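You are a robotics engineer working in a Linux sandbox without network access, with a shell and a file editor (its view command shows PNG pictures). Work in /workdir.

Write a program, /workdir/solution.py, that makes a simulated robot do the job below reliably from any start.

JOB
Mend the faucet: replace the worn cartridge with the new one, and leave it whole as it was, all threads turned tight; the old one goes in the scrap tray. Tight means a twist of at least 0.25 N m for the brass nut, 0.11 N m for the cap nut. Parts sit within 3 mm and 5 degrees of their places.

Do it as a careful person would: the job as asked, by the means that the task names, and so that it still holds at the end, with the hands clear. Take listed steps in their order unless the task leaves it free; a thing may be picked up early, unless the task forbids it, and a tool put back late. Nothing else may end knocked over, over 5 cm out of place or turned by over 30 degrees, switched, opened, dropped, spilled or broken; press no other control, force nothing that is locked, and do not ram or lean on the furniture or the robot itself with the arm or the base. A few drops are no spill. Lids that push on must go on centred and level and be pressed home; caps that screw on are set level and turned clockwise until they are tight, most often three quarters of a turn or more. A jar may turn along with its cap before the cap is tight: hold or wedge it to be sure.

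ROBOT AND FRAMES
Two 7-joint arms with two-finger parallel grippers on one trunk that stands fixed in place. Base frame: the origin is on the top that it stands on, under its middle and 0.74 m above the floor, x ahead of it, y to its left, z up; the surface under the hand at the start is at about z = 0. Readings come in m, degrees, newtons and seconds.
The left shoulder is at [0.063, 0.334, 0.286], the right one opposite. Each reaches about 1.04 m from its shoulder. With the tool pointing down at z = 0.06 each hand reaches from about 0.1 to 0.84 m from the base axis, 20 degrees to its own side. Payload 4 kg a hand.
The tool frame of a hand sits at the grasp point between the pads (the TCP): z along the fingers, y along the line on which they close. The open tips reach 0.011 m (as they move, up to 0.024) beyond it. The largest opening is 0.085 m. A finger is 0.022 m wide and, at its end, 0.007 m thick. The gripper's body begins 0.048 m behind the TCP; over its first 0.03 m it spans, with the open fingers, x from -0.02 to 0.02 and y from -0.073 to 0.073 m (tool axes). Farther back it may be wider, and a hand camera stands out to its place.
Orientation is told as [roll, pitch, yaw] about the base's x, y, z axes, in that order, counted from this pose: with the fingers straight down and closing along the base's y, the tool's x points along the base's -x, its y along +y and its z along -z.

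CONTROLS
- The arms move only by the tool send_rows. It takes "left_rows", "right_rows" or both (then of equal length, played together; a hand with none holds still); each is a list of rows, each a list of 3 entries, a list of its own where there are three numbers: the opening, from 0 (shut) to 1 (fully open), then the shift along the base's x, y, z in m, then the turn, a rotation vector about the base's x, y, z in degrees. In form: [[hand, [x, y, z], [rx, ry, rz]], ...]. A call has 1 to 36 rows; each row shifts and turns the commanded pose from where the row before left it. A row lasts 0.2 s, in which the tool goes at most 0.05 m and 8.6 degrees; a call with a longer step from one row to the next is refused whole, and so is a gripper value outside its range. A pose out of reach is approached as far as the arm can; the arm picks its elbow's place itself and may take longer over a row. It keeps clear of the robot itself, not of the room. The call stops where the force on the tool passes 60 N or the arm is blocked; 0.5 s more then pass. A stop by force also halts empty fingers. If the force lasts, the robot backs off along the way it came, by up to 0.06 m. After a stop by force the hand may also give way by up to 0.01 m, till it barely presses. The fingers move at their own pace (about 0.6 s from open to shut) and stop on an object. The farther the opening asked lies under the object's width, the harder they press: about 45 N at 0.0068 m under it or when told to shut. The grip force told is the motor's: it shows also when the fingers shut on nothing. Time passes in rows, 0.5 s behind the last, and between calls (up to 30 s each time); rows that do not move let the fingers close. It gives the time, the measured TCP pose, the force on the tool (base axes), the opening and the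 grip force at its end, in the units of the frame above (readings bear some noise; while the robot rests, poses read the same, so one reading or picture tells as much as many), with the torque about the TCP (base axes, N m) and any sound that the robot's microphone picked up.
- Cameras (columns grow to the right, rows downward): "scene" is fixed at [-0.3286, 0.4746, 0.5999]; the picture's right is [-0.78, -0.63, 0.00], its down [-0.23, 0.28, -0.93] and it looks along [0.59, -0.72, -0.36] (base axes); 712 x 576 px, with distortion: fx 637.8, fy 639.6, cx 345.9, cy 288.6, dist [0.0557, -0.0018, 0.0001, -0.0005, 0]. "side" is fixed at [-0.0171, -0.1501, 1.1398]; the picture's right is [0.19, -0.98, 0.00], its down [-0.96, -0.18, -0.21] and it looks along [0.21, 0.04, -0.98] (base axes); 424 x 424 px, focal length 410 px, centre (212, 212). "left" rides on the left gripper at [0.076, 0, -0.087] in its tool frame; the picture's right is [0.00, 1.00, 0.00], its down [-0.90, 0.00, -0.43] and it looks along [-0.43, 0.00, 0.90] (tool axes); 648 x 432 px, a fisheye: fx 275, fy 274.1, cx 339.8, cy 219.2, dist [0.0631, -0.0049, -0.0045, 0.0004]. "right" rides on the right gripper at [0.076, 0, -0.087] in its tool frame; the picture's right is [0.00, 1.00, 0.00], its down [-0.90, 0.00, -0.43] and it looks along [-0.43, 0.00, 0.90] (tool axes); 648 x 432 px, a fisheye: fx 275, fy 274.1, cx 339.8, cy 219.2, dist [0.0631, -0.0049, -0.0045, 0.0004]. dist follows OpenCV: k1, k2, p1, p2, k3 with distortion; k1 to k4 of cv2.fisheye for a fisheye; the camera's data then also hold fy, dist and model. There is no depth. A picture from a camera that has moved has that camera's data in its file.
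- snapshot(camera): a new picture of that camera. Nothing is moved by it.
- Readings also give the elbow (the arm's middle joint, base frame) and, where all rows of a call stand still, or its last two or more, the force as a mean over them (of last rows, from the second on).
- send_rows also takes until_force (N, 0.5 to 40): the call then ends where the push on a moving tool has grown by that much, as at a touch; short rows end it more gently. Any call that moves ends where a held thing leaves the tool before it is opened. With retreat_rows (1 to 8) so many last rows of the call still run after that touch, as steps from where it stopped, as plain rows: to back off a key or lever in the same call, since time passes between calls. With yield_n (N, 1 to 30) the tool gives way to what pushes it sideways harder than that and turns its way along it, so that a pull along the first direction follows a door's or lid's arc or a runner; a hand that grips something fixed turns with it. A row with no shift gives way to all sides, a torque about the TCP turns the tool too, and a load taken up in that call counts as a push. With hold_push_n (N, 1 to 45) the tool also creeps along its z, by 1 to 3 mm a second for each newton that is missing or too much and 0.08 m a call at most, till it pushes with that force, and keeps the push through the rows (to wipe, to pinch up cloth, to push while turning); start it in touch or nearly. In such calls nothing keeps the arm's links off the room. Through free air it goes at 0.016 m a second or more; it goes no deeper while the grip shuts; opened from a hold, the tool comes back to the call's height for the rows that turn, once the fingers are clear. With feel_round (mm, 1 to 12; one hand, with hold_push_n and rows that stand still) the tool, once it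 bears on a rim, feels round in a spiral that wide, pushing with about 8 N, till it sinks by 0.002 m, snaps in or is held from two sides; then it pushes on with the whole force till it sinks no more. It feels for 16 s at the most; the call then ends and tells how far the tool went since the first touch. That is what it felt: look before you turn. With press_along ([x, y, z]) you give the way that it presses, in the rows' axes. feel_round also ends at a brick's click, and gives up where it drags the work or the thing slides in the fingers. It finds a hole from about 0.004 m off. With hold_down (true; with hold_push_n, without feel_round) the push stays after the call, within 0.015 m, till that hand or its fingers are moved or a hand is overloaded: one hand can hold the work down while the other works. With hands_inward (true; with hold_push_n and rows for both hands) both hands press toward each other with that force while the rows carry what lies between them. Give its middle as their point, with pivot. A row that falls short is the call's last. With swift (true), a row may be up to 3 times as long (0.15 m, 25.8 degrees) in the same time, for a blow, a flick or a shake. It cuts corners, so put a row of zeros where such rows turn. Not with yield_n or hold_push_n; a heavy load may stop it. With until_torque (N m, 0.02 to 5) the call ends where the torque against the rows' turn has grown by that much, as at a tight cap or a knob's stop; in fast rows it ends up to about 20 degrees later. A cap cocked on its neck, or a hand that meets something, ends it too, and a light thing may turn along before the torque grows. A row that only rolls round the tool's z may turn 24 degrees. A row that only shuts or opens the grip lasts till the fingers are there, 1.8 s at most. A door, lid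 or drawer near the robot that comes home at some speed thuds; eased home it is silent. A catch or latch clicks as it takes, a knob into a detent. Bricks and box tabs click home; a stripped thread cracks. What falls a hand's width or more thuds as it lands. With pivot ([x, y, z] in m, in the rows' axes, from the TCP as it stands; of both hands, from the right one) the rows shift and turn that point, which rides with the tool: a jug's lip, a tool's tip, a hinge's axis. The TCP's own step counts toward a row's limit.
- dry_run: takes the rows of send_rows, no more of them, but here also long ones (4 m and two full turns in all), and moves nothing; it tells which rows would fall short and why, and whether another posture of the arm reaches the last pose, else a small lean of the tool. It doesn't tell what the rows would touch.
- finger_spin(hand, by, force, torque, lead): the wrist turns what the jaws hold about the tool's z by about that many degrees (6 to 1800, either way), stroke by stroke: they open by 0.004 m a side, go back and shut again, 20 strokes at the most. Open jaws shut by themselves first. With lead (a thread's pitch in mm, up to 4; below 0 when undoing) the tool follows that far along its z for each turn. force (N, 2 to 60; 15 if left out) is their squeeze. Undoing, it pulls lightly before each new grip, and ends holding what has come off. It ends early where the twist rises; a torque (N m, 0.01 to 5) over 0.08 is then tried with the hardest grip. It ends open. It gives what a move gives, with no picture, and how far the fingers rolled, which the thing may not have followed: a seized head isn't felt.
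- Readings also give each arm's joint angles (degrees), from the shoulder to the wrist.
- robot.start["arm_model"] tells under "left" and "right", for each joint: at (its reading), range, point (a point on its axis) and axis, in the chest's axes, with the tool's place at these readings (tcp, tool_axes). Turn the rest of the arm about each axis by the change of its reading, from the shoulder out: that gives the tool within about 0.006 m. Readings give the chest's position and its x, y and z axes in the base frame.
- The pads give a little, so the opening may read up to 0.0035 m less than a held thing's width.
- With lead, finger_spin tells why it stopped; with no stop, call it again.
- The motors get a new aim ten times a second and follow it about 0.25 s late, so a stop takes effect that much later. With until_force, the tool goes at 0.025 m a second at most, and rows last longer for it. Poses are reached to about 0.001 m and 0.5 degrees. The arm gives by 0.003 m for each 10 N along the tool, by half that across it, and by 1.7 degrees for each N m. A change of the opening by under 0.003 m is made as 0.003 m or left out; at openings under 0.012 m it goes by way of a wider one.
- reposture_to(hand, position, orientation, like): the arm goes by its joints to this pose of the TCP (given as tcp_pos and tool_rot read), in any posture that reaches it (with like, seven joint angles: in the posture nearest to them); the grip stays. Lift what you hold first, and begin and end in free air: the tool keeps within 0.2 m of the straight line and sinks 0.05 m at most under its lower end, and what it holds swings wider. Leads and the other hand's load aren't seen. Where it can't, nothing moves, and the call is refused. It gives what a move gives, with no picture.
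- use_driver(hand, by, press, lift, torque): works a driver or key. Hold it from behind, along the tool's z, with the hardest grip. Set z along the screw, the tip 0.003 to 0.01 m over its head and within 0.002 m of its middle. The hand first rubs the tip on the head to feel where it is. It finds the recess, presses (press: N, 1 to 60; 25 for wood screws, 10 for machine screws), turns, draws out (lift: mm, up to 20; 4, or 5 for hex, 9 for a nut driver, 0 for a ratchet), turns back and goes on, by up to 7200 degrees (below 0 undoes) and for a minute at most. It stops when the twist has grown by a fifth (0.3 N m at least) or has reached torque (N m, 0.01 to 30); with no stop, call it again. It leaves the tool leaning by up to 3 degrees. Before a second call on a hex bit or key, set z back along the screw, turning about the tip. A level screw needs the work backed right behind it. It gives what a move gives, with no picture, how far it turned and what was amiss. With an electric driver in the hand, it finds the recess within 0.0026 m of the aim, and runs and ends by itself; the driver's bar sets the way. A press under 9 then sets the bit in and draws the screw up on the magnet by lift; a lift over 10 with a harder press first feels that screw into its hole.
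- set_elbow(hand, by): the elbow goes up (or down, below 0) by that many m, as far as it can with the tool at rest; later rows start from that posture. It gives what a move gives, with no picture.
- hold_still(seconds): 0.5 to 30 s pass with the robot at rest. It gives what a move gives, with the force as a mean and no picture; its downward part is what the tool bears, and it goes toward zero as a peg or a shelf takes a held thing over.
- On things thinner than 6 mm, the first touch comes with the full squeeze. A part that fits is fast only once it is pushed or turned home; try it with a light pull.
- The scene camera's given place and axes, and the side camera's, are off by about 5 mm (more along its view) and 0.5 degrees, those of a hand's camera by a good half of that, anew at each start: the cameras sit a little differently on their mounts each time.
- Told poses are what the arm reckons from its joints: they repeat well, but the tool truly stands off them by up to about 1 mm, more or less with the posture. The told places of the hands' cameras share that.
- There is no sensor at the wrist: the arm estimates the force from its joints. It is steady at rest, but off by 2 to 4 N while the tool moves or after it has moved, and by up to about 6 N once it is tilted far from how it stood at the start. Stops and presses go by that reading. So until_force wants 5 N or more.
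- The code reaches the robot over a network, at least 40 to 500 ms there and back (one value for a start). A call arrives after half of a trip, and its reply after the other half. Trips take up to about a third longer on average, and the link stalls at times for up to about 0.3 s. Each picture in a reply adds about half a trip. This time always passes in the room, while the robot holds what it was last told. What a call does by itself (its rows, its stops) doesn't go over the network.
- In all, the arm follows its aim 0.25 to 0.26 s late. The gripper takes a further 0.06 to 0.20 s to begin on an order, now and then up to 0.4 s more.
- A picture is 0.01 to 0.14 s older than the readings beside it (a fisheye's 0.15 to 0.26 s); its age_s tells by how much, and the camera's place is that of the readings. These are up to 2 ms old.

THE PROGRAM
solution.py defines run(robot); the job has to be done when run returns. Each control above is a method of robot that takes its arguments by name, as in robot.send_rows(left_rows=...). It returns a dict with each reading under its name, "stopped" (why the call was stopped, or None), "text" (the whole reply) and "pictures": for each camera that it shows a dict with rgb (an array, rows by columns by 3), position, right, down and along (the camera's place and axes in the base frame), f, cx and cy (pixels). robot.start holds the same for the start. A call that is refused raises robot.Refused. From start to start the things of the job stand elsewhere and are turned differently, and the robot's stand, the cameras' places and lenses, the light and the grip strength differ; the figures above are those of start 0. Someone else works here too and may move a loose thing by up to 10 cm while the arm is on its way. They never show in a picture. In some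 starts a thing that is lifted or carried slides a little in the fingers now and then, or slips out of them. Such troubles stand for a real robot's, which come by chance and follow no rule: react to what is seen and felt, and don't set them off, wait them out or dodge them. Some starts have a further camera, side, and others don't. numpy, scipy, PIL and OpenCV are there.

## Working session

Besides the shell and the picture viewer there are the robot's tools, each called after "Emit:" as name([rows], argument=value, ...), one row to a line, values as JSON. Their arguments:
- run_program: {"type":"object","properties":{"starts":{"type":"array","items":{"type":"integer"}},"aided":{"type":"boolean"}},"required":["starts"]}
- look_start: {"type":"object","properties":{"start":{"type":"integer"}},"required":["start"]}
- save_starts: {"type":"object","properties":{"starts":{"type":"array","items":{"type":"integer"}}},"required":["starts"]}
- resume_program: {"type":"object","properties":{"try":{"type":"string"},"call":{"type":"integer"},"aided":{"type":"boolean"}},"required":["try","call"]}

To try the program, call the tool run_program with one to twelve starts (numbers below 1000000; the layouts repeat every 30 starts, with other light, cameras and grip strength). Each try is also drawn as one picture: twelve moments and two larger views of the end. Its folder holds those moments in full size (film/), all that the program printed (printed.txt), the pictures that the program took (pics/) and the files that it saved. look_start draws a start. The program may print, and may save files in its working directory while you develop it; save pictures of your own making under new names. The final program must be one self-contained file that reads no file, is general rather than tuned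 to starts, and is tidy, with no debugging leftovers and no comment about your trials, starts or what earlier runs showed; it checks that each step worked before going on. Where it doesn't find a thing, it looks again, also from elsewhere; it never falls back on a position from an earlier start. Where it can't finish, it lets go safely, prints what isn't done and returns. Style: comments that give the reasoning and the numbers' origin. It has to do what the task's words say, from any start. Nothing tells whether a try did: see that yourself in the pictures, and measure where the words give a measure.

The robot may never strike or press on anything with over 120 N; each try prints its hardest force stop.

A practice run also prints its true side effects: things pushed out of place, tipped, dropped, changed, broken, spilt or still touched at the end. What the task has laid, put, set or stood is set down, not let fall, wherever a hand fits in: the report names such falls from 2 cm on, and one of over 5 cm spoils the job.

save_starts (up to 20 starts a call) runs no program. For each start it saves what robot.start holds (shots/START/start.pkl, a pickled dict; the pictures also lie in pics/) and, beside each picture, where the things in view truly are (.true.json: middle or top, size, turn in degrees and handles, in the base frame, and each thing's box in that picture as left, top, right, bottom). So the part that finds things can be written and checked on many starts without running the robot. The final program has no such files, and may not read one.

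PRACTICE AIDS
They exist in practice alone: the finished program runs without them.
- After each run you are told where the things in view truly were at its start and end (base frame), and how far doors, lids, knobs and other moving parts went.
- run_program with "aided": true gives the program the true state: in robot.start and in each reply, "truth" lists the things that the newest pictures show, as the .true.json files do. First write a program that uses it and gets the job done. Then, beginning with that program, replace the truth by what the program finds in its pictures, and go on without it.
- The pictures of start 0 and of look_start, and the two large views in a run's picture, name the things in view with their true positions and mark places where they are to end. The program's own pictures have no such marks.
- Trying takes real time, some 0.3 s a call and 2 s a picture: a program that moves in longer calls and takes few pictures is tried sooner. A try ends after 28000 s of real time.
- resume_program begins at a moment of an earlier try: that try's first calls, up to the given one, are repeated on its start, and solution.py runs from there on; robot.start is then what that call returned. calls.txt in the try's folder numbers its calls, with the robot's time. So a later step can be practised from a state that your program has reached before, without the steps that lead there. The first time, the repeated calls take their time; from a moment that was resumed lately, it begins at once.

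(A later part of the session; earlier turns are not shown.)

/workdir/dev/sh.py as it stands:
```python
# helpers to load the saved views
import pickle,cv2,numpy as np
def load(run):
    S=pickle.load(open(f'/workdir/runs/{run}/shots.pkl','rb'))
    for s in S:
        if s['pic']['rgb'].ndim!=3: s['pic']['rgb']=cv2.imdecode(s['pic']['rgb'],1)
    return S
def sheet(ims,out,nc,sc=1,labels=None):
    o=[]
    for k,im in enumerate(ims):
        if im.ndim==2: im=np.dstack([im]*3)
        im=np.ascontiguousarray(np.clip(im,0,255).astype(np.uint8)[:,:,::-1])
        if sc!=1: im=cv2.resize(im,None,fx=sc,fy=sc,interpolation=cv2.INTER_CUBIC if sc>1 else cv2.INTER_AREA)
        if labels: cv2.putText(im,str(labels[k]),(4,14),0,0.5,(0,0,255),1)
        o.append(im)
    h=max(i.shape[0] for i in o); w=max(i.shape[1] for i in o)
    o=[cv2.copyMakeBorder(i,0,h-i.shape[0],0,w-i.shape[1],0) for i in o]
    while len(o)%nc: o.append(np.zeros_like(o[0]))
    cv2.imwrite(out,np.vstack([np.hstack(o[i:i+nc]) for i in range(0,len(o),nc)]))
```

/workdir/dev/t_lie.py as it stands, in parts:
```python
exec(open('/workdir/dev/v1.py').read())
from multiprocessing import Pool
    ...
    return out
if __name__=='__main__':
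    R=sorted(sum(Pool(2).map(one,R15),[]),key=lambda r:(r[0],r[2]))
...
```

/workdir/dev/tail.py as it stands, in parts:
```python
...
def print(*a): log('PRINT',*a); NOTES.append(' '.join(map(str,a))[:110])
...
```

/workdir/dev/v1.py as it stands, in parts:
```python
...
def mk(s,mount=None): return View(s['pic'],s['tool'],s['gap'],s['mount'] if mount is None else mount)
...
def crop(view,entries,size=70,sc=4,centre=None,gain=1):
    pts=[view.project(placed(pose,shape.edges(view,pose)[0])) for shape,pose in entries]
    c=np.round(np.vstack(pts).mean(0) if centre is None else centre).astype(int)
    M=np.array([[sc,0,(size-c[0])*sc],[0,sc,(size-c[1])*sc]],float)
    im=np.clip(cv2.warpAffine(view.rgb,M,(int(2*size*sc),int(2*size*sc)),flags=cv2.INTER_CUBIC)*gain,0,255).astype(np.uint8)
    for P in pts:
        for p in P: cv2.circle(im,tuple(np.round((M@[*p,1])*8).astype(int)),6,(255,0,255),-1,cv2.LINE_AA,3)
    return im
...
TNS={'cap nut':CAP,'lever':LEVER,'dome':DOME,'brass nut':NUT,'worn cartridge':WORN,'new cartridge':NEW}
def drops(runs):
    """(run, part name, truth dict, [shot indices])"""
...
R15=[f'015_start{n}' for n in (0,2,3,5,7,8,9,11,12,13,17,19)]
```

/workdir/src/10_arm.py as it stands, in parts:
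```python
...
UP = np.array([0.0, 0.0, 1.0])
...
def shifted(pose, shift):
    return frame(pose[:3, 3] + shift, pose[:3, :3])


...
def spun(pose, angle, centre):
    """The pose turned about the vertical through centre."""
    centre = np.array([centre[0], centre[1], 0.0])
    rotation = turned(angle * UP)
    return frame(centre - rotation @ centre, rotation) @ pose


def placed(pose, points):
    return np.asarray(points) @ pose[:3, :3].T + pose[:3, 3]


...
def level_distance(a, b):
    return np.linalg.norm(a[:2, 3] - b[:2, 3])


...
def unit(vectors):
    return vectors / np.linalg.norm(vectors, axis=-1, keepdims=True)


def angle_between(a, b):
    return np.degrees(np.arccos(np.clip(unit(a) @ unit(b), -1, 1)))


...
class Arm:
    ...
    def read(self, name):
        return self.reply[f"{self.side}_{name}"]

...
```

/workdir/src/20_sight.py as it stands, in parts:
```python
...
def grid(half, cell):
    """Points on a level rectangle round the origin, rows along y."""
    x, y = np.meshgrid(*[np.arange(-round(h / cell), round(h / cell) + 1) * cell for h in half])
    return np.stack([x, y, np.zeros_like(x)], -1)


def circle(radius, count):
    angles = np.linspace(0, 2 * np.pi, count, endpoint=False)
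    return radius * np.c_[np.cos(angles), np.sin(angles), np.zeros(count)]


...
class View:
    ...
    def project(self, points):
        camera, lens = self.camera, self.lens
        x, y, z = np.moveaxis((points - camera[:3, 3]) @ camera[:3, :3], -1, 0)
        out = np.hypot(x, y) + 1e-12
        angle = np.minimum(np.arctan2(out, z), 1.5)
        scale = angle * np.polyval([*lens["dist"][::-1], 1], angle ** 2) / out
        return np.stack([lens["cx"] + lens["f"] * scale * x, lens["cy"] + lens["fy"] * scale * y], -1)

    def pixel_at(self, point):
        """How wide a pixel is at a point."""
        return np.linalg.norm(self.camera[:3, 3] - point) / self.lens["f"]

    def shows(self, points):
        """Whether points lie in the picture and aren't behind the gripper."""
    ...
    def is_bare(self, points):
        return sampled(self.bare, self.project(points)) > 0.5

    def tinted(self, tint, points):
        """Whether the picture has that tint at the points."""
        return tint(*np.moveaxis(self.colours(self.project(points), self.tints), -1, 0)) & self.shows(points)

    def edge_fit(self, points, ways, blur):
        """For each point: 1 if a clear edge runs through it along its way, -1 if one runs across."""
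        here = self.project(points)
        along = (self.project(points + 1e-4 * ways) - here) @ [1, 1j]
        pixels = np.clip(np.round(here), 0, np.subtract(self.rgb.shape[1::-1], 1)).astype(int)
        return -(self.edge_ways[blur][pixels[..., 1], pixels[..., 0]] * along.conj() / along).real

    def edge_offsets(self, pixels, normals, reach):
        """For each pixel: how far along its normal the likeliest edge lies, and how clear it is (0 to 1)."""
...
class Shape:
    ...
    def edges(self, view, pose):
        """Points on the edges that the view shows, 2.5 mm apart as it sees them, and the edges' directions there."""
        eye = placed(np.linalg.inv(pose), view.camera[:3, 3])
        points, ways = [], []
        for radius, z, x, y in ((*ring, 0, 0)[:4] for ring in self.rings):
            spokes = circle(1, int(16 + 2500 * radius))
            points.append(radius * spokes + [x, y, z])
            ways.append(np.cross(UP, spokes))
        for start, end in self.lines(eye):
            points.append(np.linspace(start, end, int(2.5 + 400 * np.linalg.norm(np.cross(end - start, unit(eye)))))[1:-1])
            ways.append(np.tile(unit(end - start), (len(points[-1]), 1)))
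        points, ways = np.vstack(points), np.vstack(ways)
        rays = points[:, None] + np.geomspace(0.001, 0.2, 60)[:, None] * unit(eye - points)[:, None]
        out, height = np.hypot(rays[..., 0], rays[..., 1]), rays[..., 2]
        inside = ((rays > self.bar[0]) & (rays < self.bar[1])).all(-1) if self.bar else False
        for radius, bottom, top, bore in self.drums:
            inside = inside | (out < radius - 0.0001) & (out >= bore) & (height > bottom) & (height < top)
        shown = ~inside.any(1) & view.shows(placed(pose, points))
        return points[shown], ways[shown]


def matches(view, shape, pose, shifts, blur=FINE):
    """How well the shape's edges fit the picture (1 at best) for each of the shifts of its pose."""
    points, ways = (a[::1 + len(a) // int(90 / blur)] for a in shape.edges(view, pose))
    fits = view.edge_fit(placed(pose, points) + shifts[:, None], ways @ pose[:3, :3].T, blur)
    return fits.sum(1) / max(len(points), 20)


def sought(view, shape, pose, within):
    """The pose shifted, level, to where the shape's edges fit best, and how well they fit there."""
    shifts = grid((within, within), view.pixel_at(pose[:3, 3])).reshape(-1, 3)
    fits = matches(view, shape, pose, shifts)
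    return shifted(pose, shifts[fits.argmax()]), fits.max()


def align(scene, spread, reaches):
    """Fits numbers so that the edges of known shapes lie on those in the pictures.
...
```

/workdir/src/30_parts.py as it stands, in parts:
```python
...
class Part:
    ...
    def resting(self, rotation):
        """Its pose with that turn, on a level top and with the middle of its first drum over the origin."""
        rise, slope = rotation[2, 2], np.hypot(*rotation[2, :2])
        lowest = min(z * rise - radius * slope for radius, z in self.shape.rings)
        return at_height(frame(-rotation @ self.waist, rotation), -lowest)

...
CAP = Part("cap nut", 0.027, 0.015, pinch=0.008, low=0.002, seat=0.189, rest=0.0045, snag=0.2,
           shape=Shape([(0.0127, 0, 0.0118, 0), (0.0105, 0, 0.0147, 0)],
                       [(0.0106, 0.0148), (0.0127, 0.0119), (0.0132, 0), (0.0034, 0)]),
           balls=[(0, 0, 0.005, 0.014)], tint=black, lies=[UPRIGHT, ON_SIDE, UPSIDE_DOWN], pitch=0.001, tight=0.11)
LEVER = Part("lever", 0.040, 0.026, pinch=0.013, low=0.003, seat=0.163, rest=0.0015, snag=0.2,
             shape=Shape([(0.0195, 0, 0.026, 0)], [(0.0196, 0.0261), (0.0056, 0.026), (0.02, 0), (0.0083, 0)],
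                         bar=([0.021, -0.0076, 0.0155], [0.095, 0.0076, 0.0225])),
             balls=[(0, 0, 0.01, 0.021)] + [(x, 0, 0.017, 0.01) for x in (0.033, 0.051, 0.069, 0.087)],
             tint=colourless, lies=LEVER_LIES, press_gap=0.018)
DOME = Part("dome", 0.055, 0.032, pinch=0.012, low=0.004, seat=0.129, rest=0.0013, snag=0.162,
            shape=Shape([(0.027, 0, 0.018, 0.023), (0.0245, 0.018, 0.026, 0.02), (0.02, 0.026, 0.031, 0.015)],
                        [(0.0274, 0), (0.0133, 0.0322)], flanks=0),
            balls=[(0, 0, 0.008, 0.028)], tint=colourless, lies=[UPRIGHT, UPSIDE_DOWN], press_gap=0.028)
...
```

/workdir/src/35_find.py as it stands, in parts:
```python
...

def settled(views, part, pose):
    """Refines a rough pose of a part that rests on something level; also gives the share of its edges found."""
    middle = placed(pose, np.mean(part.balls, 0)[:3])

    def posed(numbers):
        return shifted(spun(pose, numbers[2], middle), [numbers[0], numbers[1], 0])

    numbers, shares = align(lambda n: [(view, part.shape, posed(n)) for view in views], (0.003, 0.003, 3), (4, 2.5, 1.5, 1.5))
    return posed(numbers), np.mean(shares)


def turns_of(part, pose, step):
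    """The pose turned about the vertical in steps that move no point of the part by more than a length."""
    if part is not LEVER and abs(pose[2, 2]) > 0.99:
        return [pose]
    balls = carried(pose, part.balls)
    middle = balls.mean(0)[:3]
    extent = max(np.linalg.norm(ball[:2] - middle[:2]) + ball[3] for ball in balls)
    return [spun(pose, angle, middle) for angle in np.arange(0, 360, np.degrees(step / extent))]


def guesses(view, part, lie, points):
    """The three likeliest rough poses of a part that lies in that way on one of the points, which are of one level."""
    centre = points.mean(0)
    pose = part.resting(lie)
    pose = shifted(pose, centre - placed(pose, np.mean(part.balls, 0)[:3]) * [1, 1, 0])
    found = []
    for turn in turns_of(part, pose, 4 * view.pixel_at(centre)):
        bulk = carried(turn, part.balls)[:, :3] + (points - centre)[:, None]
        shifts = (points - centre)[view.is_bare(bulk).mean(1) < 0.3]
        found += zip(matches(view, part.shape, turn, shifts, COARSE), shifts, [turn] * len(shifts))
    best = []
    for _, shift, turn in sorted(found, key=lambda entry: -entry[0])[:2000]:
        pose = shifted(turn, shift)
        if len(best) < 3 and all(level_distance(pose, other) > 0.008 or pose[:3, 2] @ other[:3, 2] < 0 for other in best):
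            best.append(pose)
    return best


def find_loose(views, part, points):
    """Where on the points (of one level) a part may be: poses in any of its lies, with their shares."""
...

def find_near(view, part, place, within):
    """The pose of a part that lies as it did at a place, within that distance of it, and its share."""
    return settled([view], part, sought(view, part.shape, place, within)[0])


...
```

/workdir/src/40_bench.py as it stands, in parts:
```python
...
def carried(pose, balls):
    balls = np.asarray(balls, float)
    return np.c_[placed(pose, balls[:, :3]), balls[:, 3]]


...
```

View /workdir/tmp/a.png

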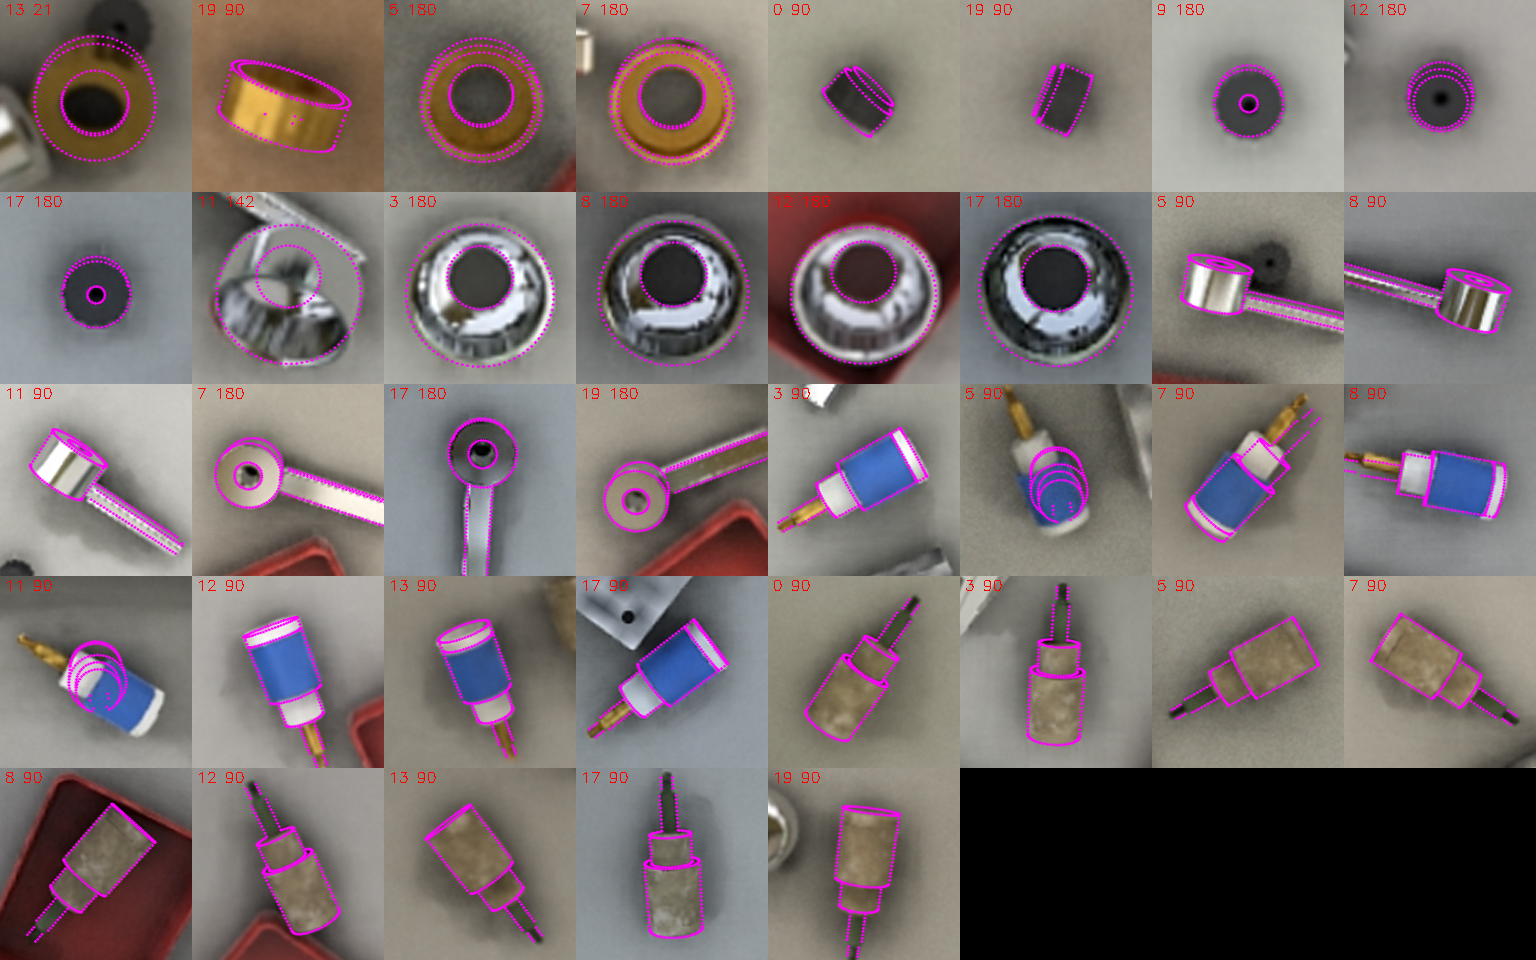

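```bash
cd /workdir; python - <<'E'
import re
s=open('src/35_find.py').read()
a=s.index('def settled('); b=s.index('def find_near(')
new='''def settled(views, part, pose):
    """Refines a rough pose of a part that rests on something level; also gives the share of its edges found."""
    def posed(numbers):
        return shifted(spun(pose, numbers[2], placed(pose, part.waist)), [numbers[0], numbers[1], 0])

    numbers, shares = align(lambda numbers: [(view, part.shape, posed(numbers)) for view in views],
                            (0.003, 0.003, 3), (4, 2.5, 1.5, 1.5))
    return posed(numbers), np.mean(shares)


def turns_of(part, pose, step):
    """The pose turned about the vertical in steps that move no point of the part by more than a length."""
    if part is not LEVER and abs(pose[2, 2]) > 0.99:
        return [pose]
    waist = placed(pose, part.waist)
    extent = max(np.linalg.norm(ball[:2] - waist[:2]) + ball[3] for ball in carried(pose, part.balls))
    return [spun(pose, angle, waist) for angle in np.arange(0, 360, np.degrees(step / extent))]


def guesses(view, part, lie, points):
    """The three likeliest rough poses of a part that lies in that way over one of the points, which are of one level."""
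    centre = points.mean(0)
    found = []
    for turn in turns_of(part, shifted(part.resting(lie), centre), 4 * view.pixel_at(centre)):
        bulk = carried(turn, part.balls)[:, :3] + (points - centre)[:, None]
        shifts = (points - centre)[view.is_bare(bulk).mean(1) < 0.3]
        found += zip(matches(view, part.shape, turn, shifts, COARSE), shifts, [turn] * len(shifts))
    best = []
    for _, shift, turn in sorted(found, key=lambda entry: -entry[0])[:2000]:
        pose = shifted(turn, shift)
        if len(best) < 3 and all(level_distance(pose, other) > 0.008 or pose[:3, 2] @ other[:3, 2] < 0 for other in best):
            best.append(pose)
    return best


def find_loose(views, part, points):
    """Where on the points (of one level) a part may be: poses in any of its lies, with their shares."""
    view = views[0]
    body = points[:, None] + circle(part.width / 3, 8) + 0.015 * UP
    alike = view.tinted(part.tint, body) & ~view.is_bare(body)
    points = points[view.shows(body).all(1) & (alike.mean(1) > 0.3)]
    return [settled(views, part, sought(view, part.shape, pose, 0.004)[0])
            for lie in part.lies * bool(len(points)) for pose in guesses(view, part, lie, points)]


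'''
open('src/35_find.py','w').write(s[:a]+new+s[b:])
E
cat > dev/t_lie2.py <<'E'
exec(open('/workdir/dev/v1.py').read())
from multiprocessing import Pool
import pickle
D=drops(R15)
def feats(V,part,p):
    o=[]
    for v in V:
        P,W=part.shape.edges(v,p)
        here=v.project(placed(p,P)); n=unit((v.project(placed(p,P+1e-4*W))-here)[:,::-1]*[1,-1])
        off,clear=v.edge_offsets(here,n,1.5)
        o.append(np.c_[P,v.edge_fit(placed(p,P),W@p[:3,:3].T,FINE),off,clear])
    return o
def one(d):
    S=load(d); out=[]
    for dd,n,t,ks in D:
        if dd!=d or len(ks)<3 or t['centre'][2]<0: continue
        part=TNS[n]; c=np.array(t['centre']); lvl=0.004 if abs(c[2]-0.021)<0.0015 else 0
        V=[mk(S[k]) for k in ks[1:]]
        if max(np.linalg.norm(v.tool[:2,3]-c[:2]) for v in V)>0.2: continue
        pts=(grid((0.06,0.06),0.0035)+[c[0]+0.007,c[1]-0.005,lvl]).reshape(-1,3)
        t0=time.time(); F=find_loose(V,part,pts); dt=time.time()-t0
        C=[]
        for p,s in F:
            mid=placed(p,[0.0375*(part is LEVER),0,part.height/2]); err=np.linalg.norm(mid[:2]-c[:2])*1e3
            C.append(dict(p=p,s=s,err=err,tilt=angle_between(p[:3,2],UP),f=feats(V,part,p)))
        out.append(dict(n=n,d=d,t=t,ks=ks,C=C,dt=dt))
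    return out
if __name__=='__main__':
    R=sorted(sum(Pool(2).map(one,R15),[]),key=lambda r:(r['n'],r['t']['tilt']))
    pickle.dump(R,open('/workdir/tmp/lie.pkl','wb'))
E
python dev/t_lie2.py; cat > dev/t_lie3.py <<'E'
import pickle,numpy as np
R=pickle.load(open('/workdir/tmp/lie.pkl','rb'))
def sc(f,kind):
    o=[]
    for a in f:
        fit,off,clear=a[:,3:].T; found=clear*(abs(off)<0.8)
        x={'found':found,'fit':fit,'prod':found*np.clip(fit,0,1),'fit3':np.clip(fit,0,1)**3,'prod3':found*np.clip(fit,0,1)**3}[kind]
        o.append(x.sum()/max(len(x),10))
    return np.mean(o)
for name in sorted({r['n'] for r in R}):
  print(name,'t %.1f'%np.mean([r['dt'] for r in R if r['n']==name]),[r['t']['tilt'] for r in R if r['n']==name and r['t']['tilt'] not in(21,142)])
  for kind in ('found','fit','prod','prod3'):
    o=[]
    for r in R:
        if r['n']!=name or r['t']['tilt'] in (21,142): continue
        good=[sc(c['f'],kind) for c in r['C'] if abs(c['tilt']-r['t']['tilt'])<15 and c['err']<4]
        bad=[sc(c['f'],kind) for c in r['C'] if not(abs(c['tilt']-r['t']['tilt'])<15 and c['err']<8)]
        o.append('%2.0f/%2.0f'%(100*max(good or [0]),100*max(bad or [0])))
    print('  %-6s'%kind,' '.join(o))
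E
python dev/t_lie3.py
```

```text
brass nut t 0.4 [0, 0, 0, 0, 0, 0, 0, 0, 0, 0, 0, 90, 180, 180]
  found  76/57 73/57 88/58 83/58 84/56 85/57 80/53 77/54 73/49 84/56 84/58 57/27 76/40 72/48
  fit    91/85 90/85 91/86 90/84 89/84 90/85 91/85 92/88 91/88 88/84 91/85 54/29 83/71 89/86
  prod   69/52 66/52 80/53 76/53 75/51 77/52 74/48 71/50 66/44 74/50 77/53 36/13 64/31 64/42
  prod3  57/44 54/44 67/45 63/44 61/42 64/44 62/41 61/43 55/37 60/40 65/45 20/ 6 47/21 52/32
cap nut t 0.3 [0, 0, 0, 0, 0, 0, 0, 0, 90, 90, 180, 180, 180]
  found  66/66 58/67 66/71 66/70 68/68 70/71 69/70 66/66 56/41 52/37 69/39 48/54 75/40
  fit    86/70 86/69 85/68 86/70 85/67 83/67 86/68 86/69 49/74 56/71 84/84 80/81 83/78
  prod   60/60 53/59 58/65 59/63 59/61 60/64 62/62 59/60 38/32 37/29 59/35 39/50 63/34
  prod3  50/52 46/50 48/55 49/54 46/50 47/53 50/51 49/52 28/23 29/20 47/29 32/42 47/26
dome t 0.2 [0, 0, 0, 0, 0, 0, 0, 0, 180, 180, 180, 180]
  found  51/44 42/48 44/38 79/45 60/39 73/42 49/35 44/41 68/40 58/39 56/37 68/51
  fit    79/62 75/63 82/63 93/87 87/63 86/69 85/74 89/76 82/57 84/56 89/49 84/52
  prod   42/32 35/39 40/31 74/39 51/30 63/34 40/28 40/36 57/22 49/24 51/25 57/33
  prod3  31/24 29/31 34/25 65/31 38/22 49/25 28/22 35/30 45/14 38/13 44/18 44/22
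lever t 2.5 [0, 0, 11, 11, 11, 11, 11, 90, 90, 90, 180, 180, 180]
  found  66/63 60/50 73/60 60/35 83/64 80/72 56/50 51/37 58/45 67/38 62/57 71/63 65/54
  fit    68/66 69/64 66/63 64/55 87/84 75/69 60/60 54/50 50/46 54/49 74/68 73/68 67/64
  prod   48/49 43/36 53/43 41/22 74/59 62/55 39/35 34/25 36/26 44/25 49/44 55/46 50/40
  prod3  35/36 30/26 35/28 29/14 64/53 45/39 28/27 24/18 25/17 32/18 37/33 41/34 37/31
new cartridge t 0.5 [90, 90, 90, 90, 90, 90, 90, 90]
  found  60/24 58/27 67/23 72/26 68/24 58/26 58/19 69/26
  fit    64/33 52/21 63/38 60/24 60/25 62/30 66/25 65/30
  prod   45/13 39/14 50/15 51/11 48/13 43/17 44/ 9 52/13
  prod3  35/ 8 28/ 8 40/ 9 39/ 6 38/ 8 33/12 33/ 6 41/ 8
worn cartridge t 0.5 [0, 90, 90, 90, 90, 90, 90, 90, 90, 90]
  found  65/26 55/27 59/30 47/28 55/27 75/31 51/45 54/23 66/28 47/31
  fit    78/27 51/22 52/23 46/23 52/25 68/35 47/36 52/20 53/19 50/37
  prod   53/15 33/11 38/19 27/10 34/12 56/18 30/26 34/11 41/10 30/17
  prod3  38/ 8 20/ 4 22/14 15/ 4 21/ 6 44/12 19/16 19/ 6 25/ 5 19/11
```

```bash
cd /workdir; sed -i 's/spokes = circle(1, int(16 + 2500 \* radius))/spokes = circle(1, 48)/' src/20_sight.py; python dev/t_lie2.py; sed -i "s/'prod3':found\*np.clip(fit,0,1)\*\*3}/'prod3':found*np.clip(fit,0,1)**3,'mean':(found+fit)\/2,'soft':clear*np.clip(fit,0,1)*np.exp(-(off\/1.2)**2),'cf':clear*fit}/; s/for kind in ('found','fit','prod','prod3')/for kind in ('found','fit','prod','mean','soft','cf')/" dev/t_lie3.py; python dev/t_lie3.py
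```

```text
brass nut t 0.3 [0, 0, 0, 0, 0, 0, 0, 0, 0, 0, 0, 90, 180, 180]
  found  73/62 71/62 89/64 84/63 84/61 85/62 81/58 76/58 71/56 85/60 85/64 56/28 77/41 73/45
  fit    92/84 91/85 92/86 91/85 90/83 91/84 92/86 93/87 92/88 89/84 92/86 53/28 83/70 89/86
  prod   67/57 65/57 82/59 77/58 77/56 78/57 74/54 70/54 65/51 76/54 78/59 34/14 66/32 65/39
  mean   82/73 81/73 90/75 88/74 87/72 88/73 86/72 84/73 82/71 87/72 88/75 54/28 80/56 81/65
  soft   70/57 67/56 78/59 74/58 75/57 75/57 71/54 72/56 68/53 75/55 76/59 37/15 61/35 65/44
  cf     87/69 85/69 88/69 87/69 86/67 87/67 87/68 89/71 87/74 85/68 86/70 46/18 70/49 79/63
cap nut t 0.3 [0, 0, 0, 0, 0, 0, 0, 0, 90, 90, 180, 180, 180]
  found  64/53 58/57 65/58 66/57 66/55 70/58 68/57 64/53 56/39 53/31 62/37 45/57 68/38
  fit    85/56 85/55 85/54 86/56 84/54 83/53 85/54 85/55 49/74 59/70 80/84 77/81 80/77
  prod   58/48 53/48 57/53 59/52 57/48 59/51 60/50 58/48 37/30 41/21 51/33 34/49 56/32
  mean   75/54 71/56 75/56 75/57 75/54 76/56 76/56 75/54 52/55 56/48 71/60 61/66 74/57
  soft   59/47 56/47 61/50 60/49 60/48 61/48 60/47 59/47 38/34 42/24 53/38 41/51 61/39
  cf     76/55 74/55 79/54 77/55 76/53 78/53 75/54 75/55 46/52 52/39 72/56 65/65 78/61
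dome t 0.2 [0, 0, 0, 0, 0, 0, 0, 0, 180, 180, 180, 180]
  found  52/47 48/53 48/41 87/45 55/44 79/41 46/35 50/49 72/44 65/52 57/39 72/46
  fit    82/68 77/69 85/70 93/86 89/68 87/72 86/78 87/80 82/59 85/55 87/54 84/51
  prod   47/39 42/45 45/35 81/41 48/37 71/32 39/30 46/44 60/30 56/30 50/28 59/27
  mean   66/58 63/61 66/55 90/65 72/56 83/57 66/56 68/64 77/49 75/49 72/46 78/46
  soft   48/42 46/47 52/38 77/46 55/40 69/40 45/35 51/45 61/33 55/32 57/32 60/30
  cf     66/56 64/55 75/52 83/69 78/57 79/59 62/54 76/57 74/44 73/40 79/43 75/40
lever t 2.4 [0, 0, 11, 11, 11, 11, 11, 90, 90, 90, 180, 180, 180]
  found  65/46 60/47 73/58 62/48 83/60 80/70 54/48 41/37 49/45 65/42 61/55 70/64 65/56
  fit    67/64 70/64 65/63 64/60 87/85 74/70 58/59 49/48 48/44 55/47 75/65 73/64 68/62
  prod   45/34 45/34 51/40 42/33 74/55 61/54 36/34 29/24 27/27 43/27 48/41 54/44 50/40
  mean   65/55 64/55 68/60 63/54 85/72 76/69 56/54 45/42 49/42 60/42 68/60 72/64 66/58
  soft   46/38 47/37 51/43 44/36 74/55 60/53 41/37 31/28 32/28 43/29 50/44 56/46 51/43
  cf     61/52 62/50 60/56 56/47 85/64 71/63 53/48 41/39 43/36 50/37 67/59 70/59 63/59
new cartridge t 0.5 [90, 90, 90, 90, 90, 90, 90, 90]
  found  59/24 58/25 67/24 73/24 66/21 60/25 57/23 70/24
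  fit    64/32 53/13 65/39 60/23 60/24 62/28 66/26 66/28
  prod   44/13 39/11 52/15 53/12 47/12 44/17 40/14 53/12
  mean   62/28 56/17 66/30 67/23 63/23 61/27 62/25 68/25
  soft   47/15 41/13 50/17 51/13 49/13 46/16 48/15 54/13
  cf     62/19 47/14 59/24 59/16 58/16 57/20 63/20 64/18
worn cartridge t 0.5 [0, 90, 90, 90, 90, 90, 90, 90, 90, 90]
  found  64/26 54/26 55/31 47/28 55/26 73/31 49/43 53/18 66/33 48/31
  fit    77/26 51/23 53/23 47/23 52/25 68/34 47/37 51/18 54/18 50/36
  prod   51/15 33/11 35/20 27/10 34/12 55/20 29/25 33/ 8 41/13 30/17
  mean   70/23 53/24 54/27 47/25 53/26 70/32 48/40 52/18 60/24 49/33
  soft   54/15 35/13 37/23 30/12 37/14 53/22 33/27 34/ 9 41/13 33/20
  cf     68/18 43/16 47/29 39/16 47/20 65/27 42/34 42/12 49/15 43/25
```

```bash
cd /workdir; cat > dev/t_lie4.py <<'E'
exec(open('/workdir/dev/v1.py').read())
R=pickle.load(open('/workdir/tmp/lie.pkl','rb')); ims=[]; lab=[]
for r in R:
    part=TNS[r['n']]
    if (part is CAP and r['t']['tilt']>0) or (part is DOME and r['t']['tilt']==0 and r['d'][9:] in('0','19','5')):
        S=load(r['d']); V=[mk(S[k]) for k in r['ks'][1:]]
        c=max([c for c in r['C'] if abs(c['tilt']-r['t']['tilt'])<15],key=lambda c:c['s'])
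        for v in V:
            sz=20 if part is CAP else 32
            ims.append(crop(v,[(part.shape,c['p'])],size=sz,sc=128/sz,gain=1.5 if part is CAP else 1)); lab.append('%s %d %.2f'%(r['d'][9:],r['t']['tilt'],c['s']))
sheet(ims,'/workdir/tmp/a.png',6,1,lab)
E
python dev/t_lie4.py
```

```text
(no output)
```

View /workdir/tmp/a.png

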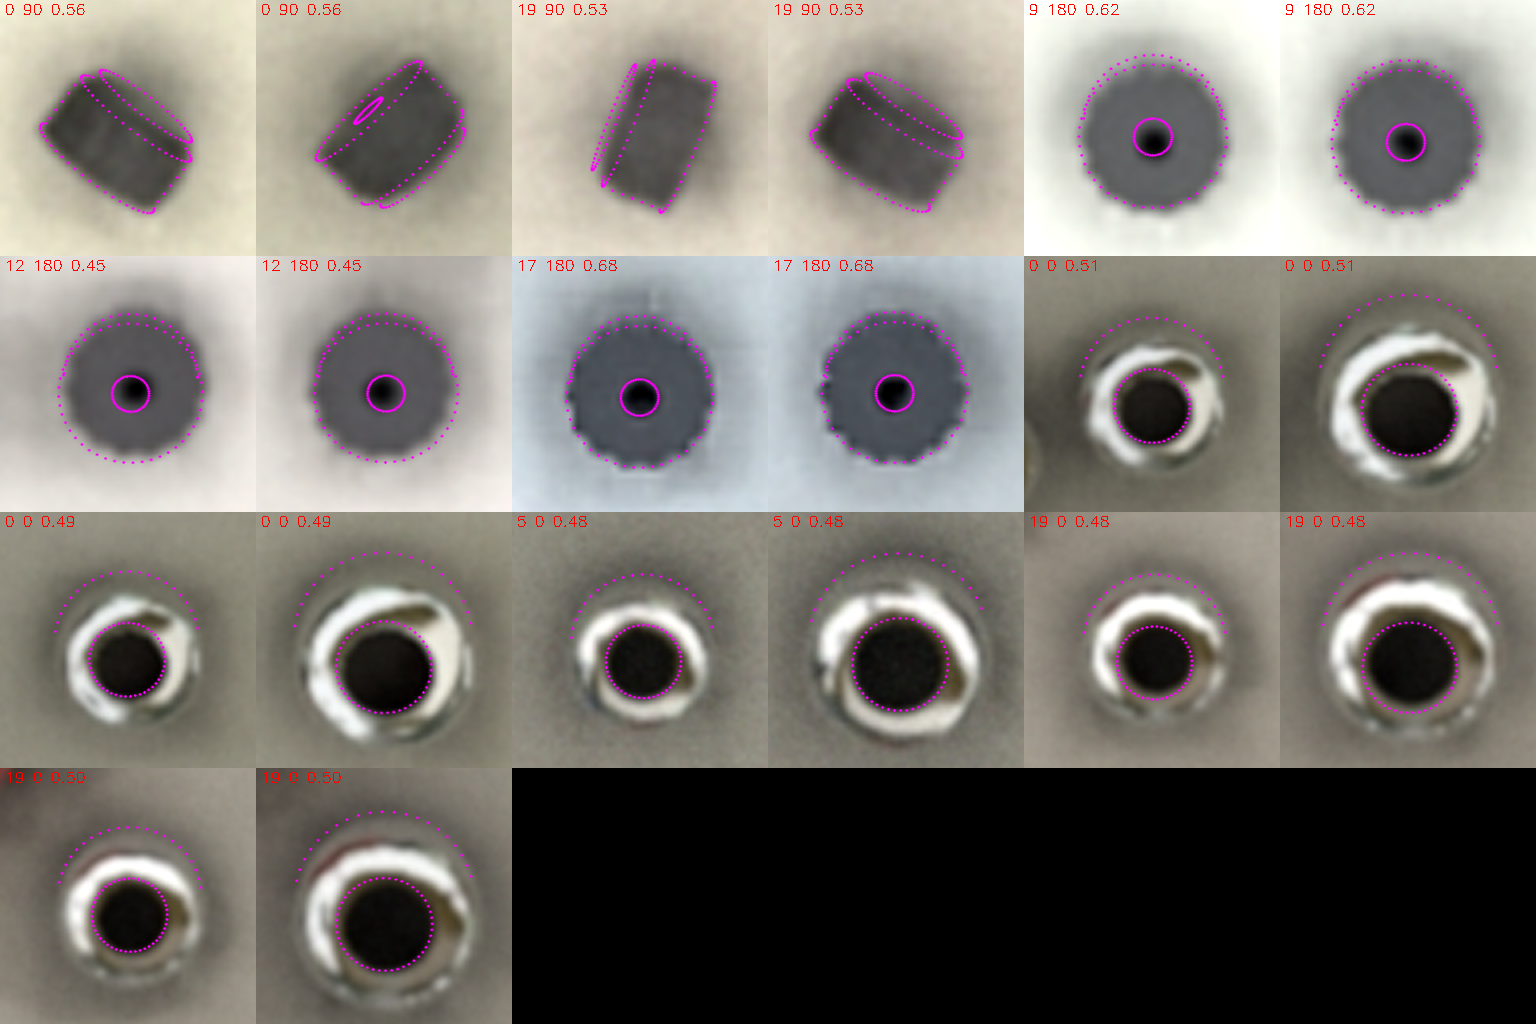

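```bash
cd /workdir; sed -n '/^def find_blue/,/^def find_in_hand/p' bak/src_014/35_find.py | tail -n +8; sed -n '/^class Shape/,/^def align/p' bak/src_014/20_sight.py; sed -n '/^CARTRIDGE = /,$p' bak/src_014/30_parts.py; grep -h "SEARCH\|PRINT" runs/01[24]_*/log.txt | sed 's/^ *//' | sort | uniq -c
```

```text
def settled(view, part, pose):
    """Refines a rough pose of a part that rests on something level; also gives the share of its edges found."""
    def posed(numbers):
        return shifted(spun(pose, numbers[2], pose[:3, 3]), [numbers[0], numbers[1], 0])

    numbers, (share,) = align(lambda n: [(view, part.shape, posed(n))], (0.003, 0.003, 3), (3, 2, 1.5))
    return posed(numbers), share


def find_standing(view, part, near, within, is_free):
    """The likeliest pose of a part that stands on the level of a point, within that distance of it, and its share."""
    cell = 0.0045 * np.linalg.norm(view.camera[:3, 3] - near)  # a little over a pixel
    shifts = grid((within, within), cell).reshape(-1, 3)
    shifts = shifts[is_free(near + shifts) & view.shows(near + shifts + part.face[1] * UP)]
    face = near + circle(part.face[0], 8) + part.face[1] * UP
    shifts = shifts[sampled(view.bare, view.project(face.mean(0) + shifts)) < 0.5]
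    shifts = shifts[view.tinted(part.tint, shifts[:, None] + face).mean(1) > 0.3]
    fits = matches(view, HUB if part is LEVER else part.shape, frame(near), shifts)
    found = [(None, 0.0)]
    for _ in range(3):
        if len(shifts):
            shift = shifts[fits.argmax()]
            apart = np.linalg.norm(shifts - shift, axis=1) > 0.006
            shifts, fits = shifts[apart], fits[apart]
            pose = frame(near + shift)
            found += [settled(view, part, lie) for lie in (lever_lies(view, pose) if part is LEVER else [pose])]
    return max(found, key=lambda entry: entry[1])


def find_on_faucet(view, part, faucet):
    """The likeliest pose of a part on the faucet's axis, home or caught higher up, and its share."""
    home = shifted(faucet, part.seat * UP)
    rises = np.arange(0, part.snag - part.seat, 0.001)[:, None] * UP
    pose = shifted(home, rises[matches(view, HUB if part is LEVER else part.shape, home, rises).argmax()])
    pose, share = settled(view, part, lever_lies(view, pose)[0] if part is LEVER else pose)
    return pose, share * (level_distance(pose, home) < 0.003)


def lever_lies(view, hub):
    """The likeliest poses, level and tipped, of a lever whose hub's top shows where it would at that pose."""
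    top = placed(hub, LEVER.height * UP)
    sight = top - view.camera[:3, 3]
    sides = np.vstack([np.linspace(start, end, 25) for start, end in HANDLE[:2]])

    def lying(lie, yaw):
        pose = frame(hub[:3, 3], turned(yaw * UP)) @ lie
        miss = top - placed(pose, LEVER.height * UP)
        return shifted(pose, miss - sight * miss[2] / sight[2])

    return [max((lying(lie, yaw) for yaw in np.arange(0, 360, 1.5)),
                key=lambda pose: view.edge_fit(placed(pose, sides), pose[:3, 0]).mean())
            for lie in (np.eye(4), TIPPED)]


def find_in_hand(view, part, held):
class Shape:
    """The edges that a thing shows, in its own frame.

    drums: (radius, bottom, top) of the upright cylinders that it is made of,
    rings: (radius, height) of the circles that show on it, or (radius, height, x, y),
    lines: (one end, the other end) of its straight edges.
    """

    def __init__(self, drums=(), rings=(), lines=(), flanks=False):
        self.drums, self.rings, self.lines, self.flanks = drums, rings, lines, flanks

    def edges(self, view, pose):
        """Points on the edges that the view shows, and the edges' directions there."""
        eye = placed(np.linalg.inv(pose), view.camera[:3, 3])
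        points, ways, lines = [], [], list(self.lines)
        for radius, z, x, y in ((*ring, 0, 0)[:4] for ring in self.rings):
            spokes = circle(1, int(16 + 2500 * radius))
            points.append(radius * spokes + [x, y, z])
            ways.append(np.cross(UP, spokes))
        for radius, bottom, top in self.drums if self.flanks else ():
            graze = np.degrees(np.arccos(min(radius / np.hypot(*eye[:2]), 1)))
            for side in (-1, 1):
                foot = turned((bearing(eye) + side * graze) * UP)[:, 0] * radius
                lines.append((foot + bottom * UP, foot + top * UP))
        for start, end in np.array(lines, float):
            length = np.linalg.norm(end - start)
            points.append(np.linspace(start, end, int(3 + 400 * length))[1:-1])
            ways.append(np.tile((end - start) / length, (len(points[-1]), 1)))
        points, ways = np.vstack(points), np.vstack(ways)
        rays = points[:, None] + np.linspace(0.01, 0.8, 80)[:, None] * (eye - points)[:, None]
        shown = np.ones(len(points), bool)
        for radius, bottom, top in self.drums:
            shown &= ~((np.hypot(rays[..., 0], rays[..., 1]) < radius - 0.0001)
                       & (rays[..., 2] > bottom) & (rays[..., 2] < top)).any(1)
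        shown &= view.shows(placed(pose, points))
        return points[shown], ways[shown]


def matches(view, shape, pose, shifts):
    """How well the shape's edges fit the picture (1 at best) for each of the shifts of its pose."""
    points, ways = shape.edges(view, pose)
    points, ways = placed(pose, points), ways @ pose[:3, :3].T
    chosen = range(0, len(points), 1 + len(points) // 80)
    return sum((view.edge_fit(points[k] + shifts, ways[k]) for k in chosen), np.zeros(len(shifts))) / max(len(chosen), 20)


def sought(view, shape, pose, within, cell):
    """The pose shifted, level, to where the shape's edges fit best, and how well they fit there."""
    shifts = grid((within, within), cell).reshape(-1, 3)
    fits = matches(view, shape, pose, shifts)
    return shifted(pose, shifts[fits.argmax()]), fits.max()


def align(scene, spread, reaches):
CARTRIDGE = [(0.0172, 0, 0.044), (0.0126, 0.044, 0.062), (0.0049, 0.062, 0.088), (0.0034, 0.088, 0.099)]
CARTRIDGE_RINGS = [(0.0172, 0), (0.017, 0.0442), (0.0127, 0.0442), (0.0126, 0.062)]
CARTRIDGE_BALLS = [(0, 0, 0.012, 0.018), (0, 0, 0.035, 0.018), (0, 0, 0.055, 0.013), (0, 0, 0.075, 0.007),
                   (0, 0, 0.093, 0.007)]
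HUB = Shape([(0.0195, 0, 0.026)], [(0.0196, 0.0261), (0.0056, 0.026)])
HANDLE = [([0.024, y, 0.0225], [0.094, y, 0.0225]) for y in (-0.0076, 0.0076)]
HANDLE += [([0.095, -0.007, 0.0225], [0.095, 0.007, 0.0225])]

CAP = Part("cap nut", 0.027, 0.015, pinch=0.008, low=0.002, seat=0.189, rest=0.0045, snag=0.2,
           shape=Shape([(0.0105, 0, 0.0147), (0.0125, 0, 0.0118)], [(0.0106, 0.0148), (0.0127, 0.0119), (0.0132, 0)]),
           balls=[(0, 0, 0.005, 0.014)], tint=black, face=(0.007, 0.015), pitch=0.001, tight=0.11)
LEVER = Part("lever", 0.040, 0.026, pinch=0.013, low=0.003, seat=0.163, rest=0.0015, snag=0.2,
             shape=Shape(HUB.drums, HUB.rings + [(0.02, 0)], HANDLE),
             balls=[(0, 0, 0.01, 0.021)] + [(x, 0, 0.017, 0.01) for x in (0.033, 0.051, 0.069, 0.087)],
             tint=colourless, face=(0.013, 0.026), press_gap=0.018)
DOME = Part("dome", 0.055, 0.032, pinch=0.012, low=0.004, seat=0.129, rest=0.0013, snag=0.162,
            shape=Shape([(0.027, 0, 0.018)], [(0.0274, 0), (0.0133, 0.0322)]),
            balls=[(0, 0, 0.008, 0.028)], tint=colourless, face=(0.019, 0.03), press_gap=0.028)
NUT = Part("brass nut", 0.047, 0.018, pinch=0.009, low=0.002, seat=0.130, rest=0.0043, snag=0.162,
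           shape=Shape([(0.0235, 0, 0.0178)], [(0.0236, 0.0178), (0.0131, 0.018), (0.0237, 0)]),
           balls=[(0, 0, 0.003, 0.024)], tint=yellow, face=(0.018, 0.018), pitch=0.0015, tight=0.25)
WORN = Part("worn cartridge", 0.025, 0.1, pinch=0.056, low=0.048, seat=0.098, rest=0.0, snag=0.142,
            shape=Shape(CARTRIDGE, CARTRIDGE_RINGS, flanks=True),
            balls=CARTRIDGE_BALLS, tint=colourless, face=(0.014, 0.02))
NEW = Part("new cartridge", 0.025, 0.1, pinch=0.056, low=0.048, seat=0.098, rest=0.0, snag=0.142,
           shape=Shape(CARTRIDGE, CARTRIDGE_RINGS + [(0.0171, 0.0068)], flanks=True),
           balls=CARTRIDGE_BALLS, tint=bright_blue, face=(0.014, 0.02))

THREAD = 1080  # both nuts have three turns from first bite to seat

# The faucet stands on a slab of 0.22 by 0.14 m with a dark screw in each corner.
SLAB_TOP = 0.03
SCREWS = np.array([[x, y, SLAB_TOP] for x in (-0.055, 0.135) for y in (-0.055, 0.055)])
SLAB = Shape([(0.028, SLAB_TOP, 0.16), (0.021, 0.16, 0.204)], [(0.004, z, x, y) for x, y, z in SCREWS])
# The cap's foot merges with its own image in the chrome, and the cap hides the lever's hole.
SEATED_CAP = Shape(CAP.shape.drums, CAP.shape.rings[:2])
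CAPPED_LEVER = Shape([(0.0135, 0.026, 0.041), *HUB.drums], [(0.0195, 0.026)], HANDLE[:2])

TRAY_HALF, TRAY_RIM, TRAY_FLOOR = (0.065, 0.055), 0.032, 0.004

# A lever is nearly in balance on its hub; it also lies tipped forward, on the end of its handle.
TIPPED = frame([0.02, 0, 0], turned([0, 11, 0])) @ frame([-0.02, 0, 0])
     24 PRINT The faucet is mended.
      2 PRINT brass nut: it slipped out of the fingers
      1 PRINT cap nut: the fingers shut to 13 mm, not on it
      1 PRINT lever: it slipped out of the fingers
      2 SEARCH brass nut
      1 SEARCH cap nut
      1 SEARCH lever
```

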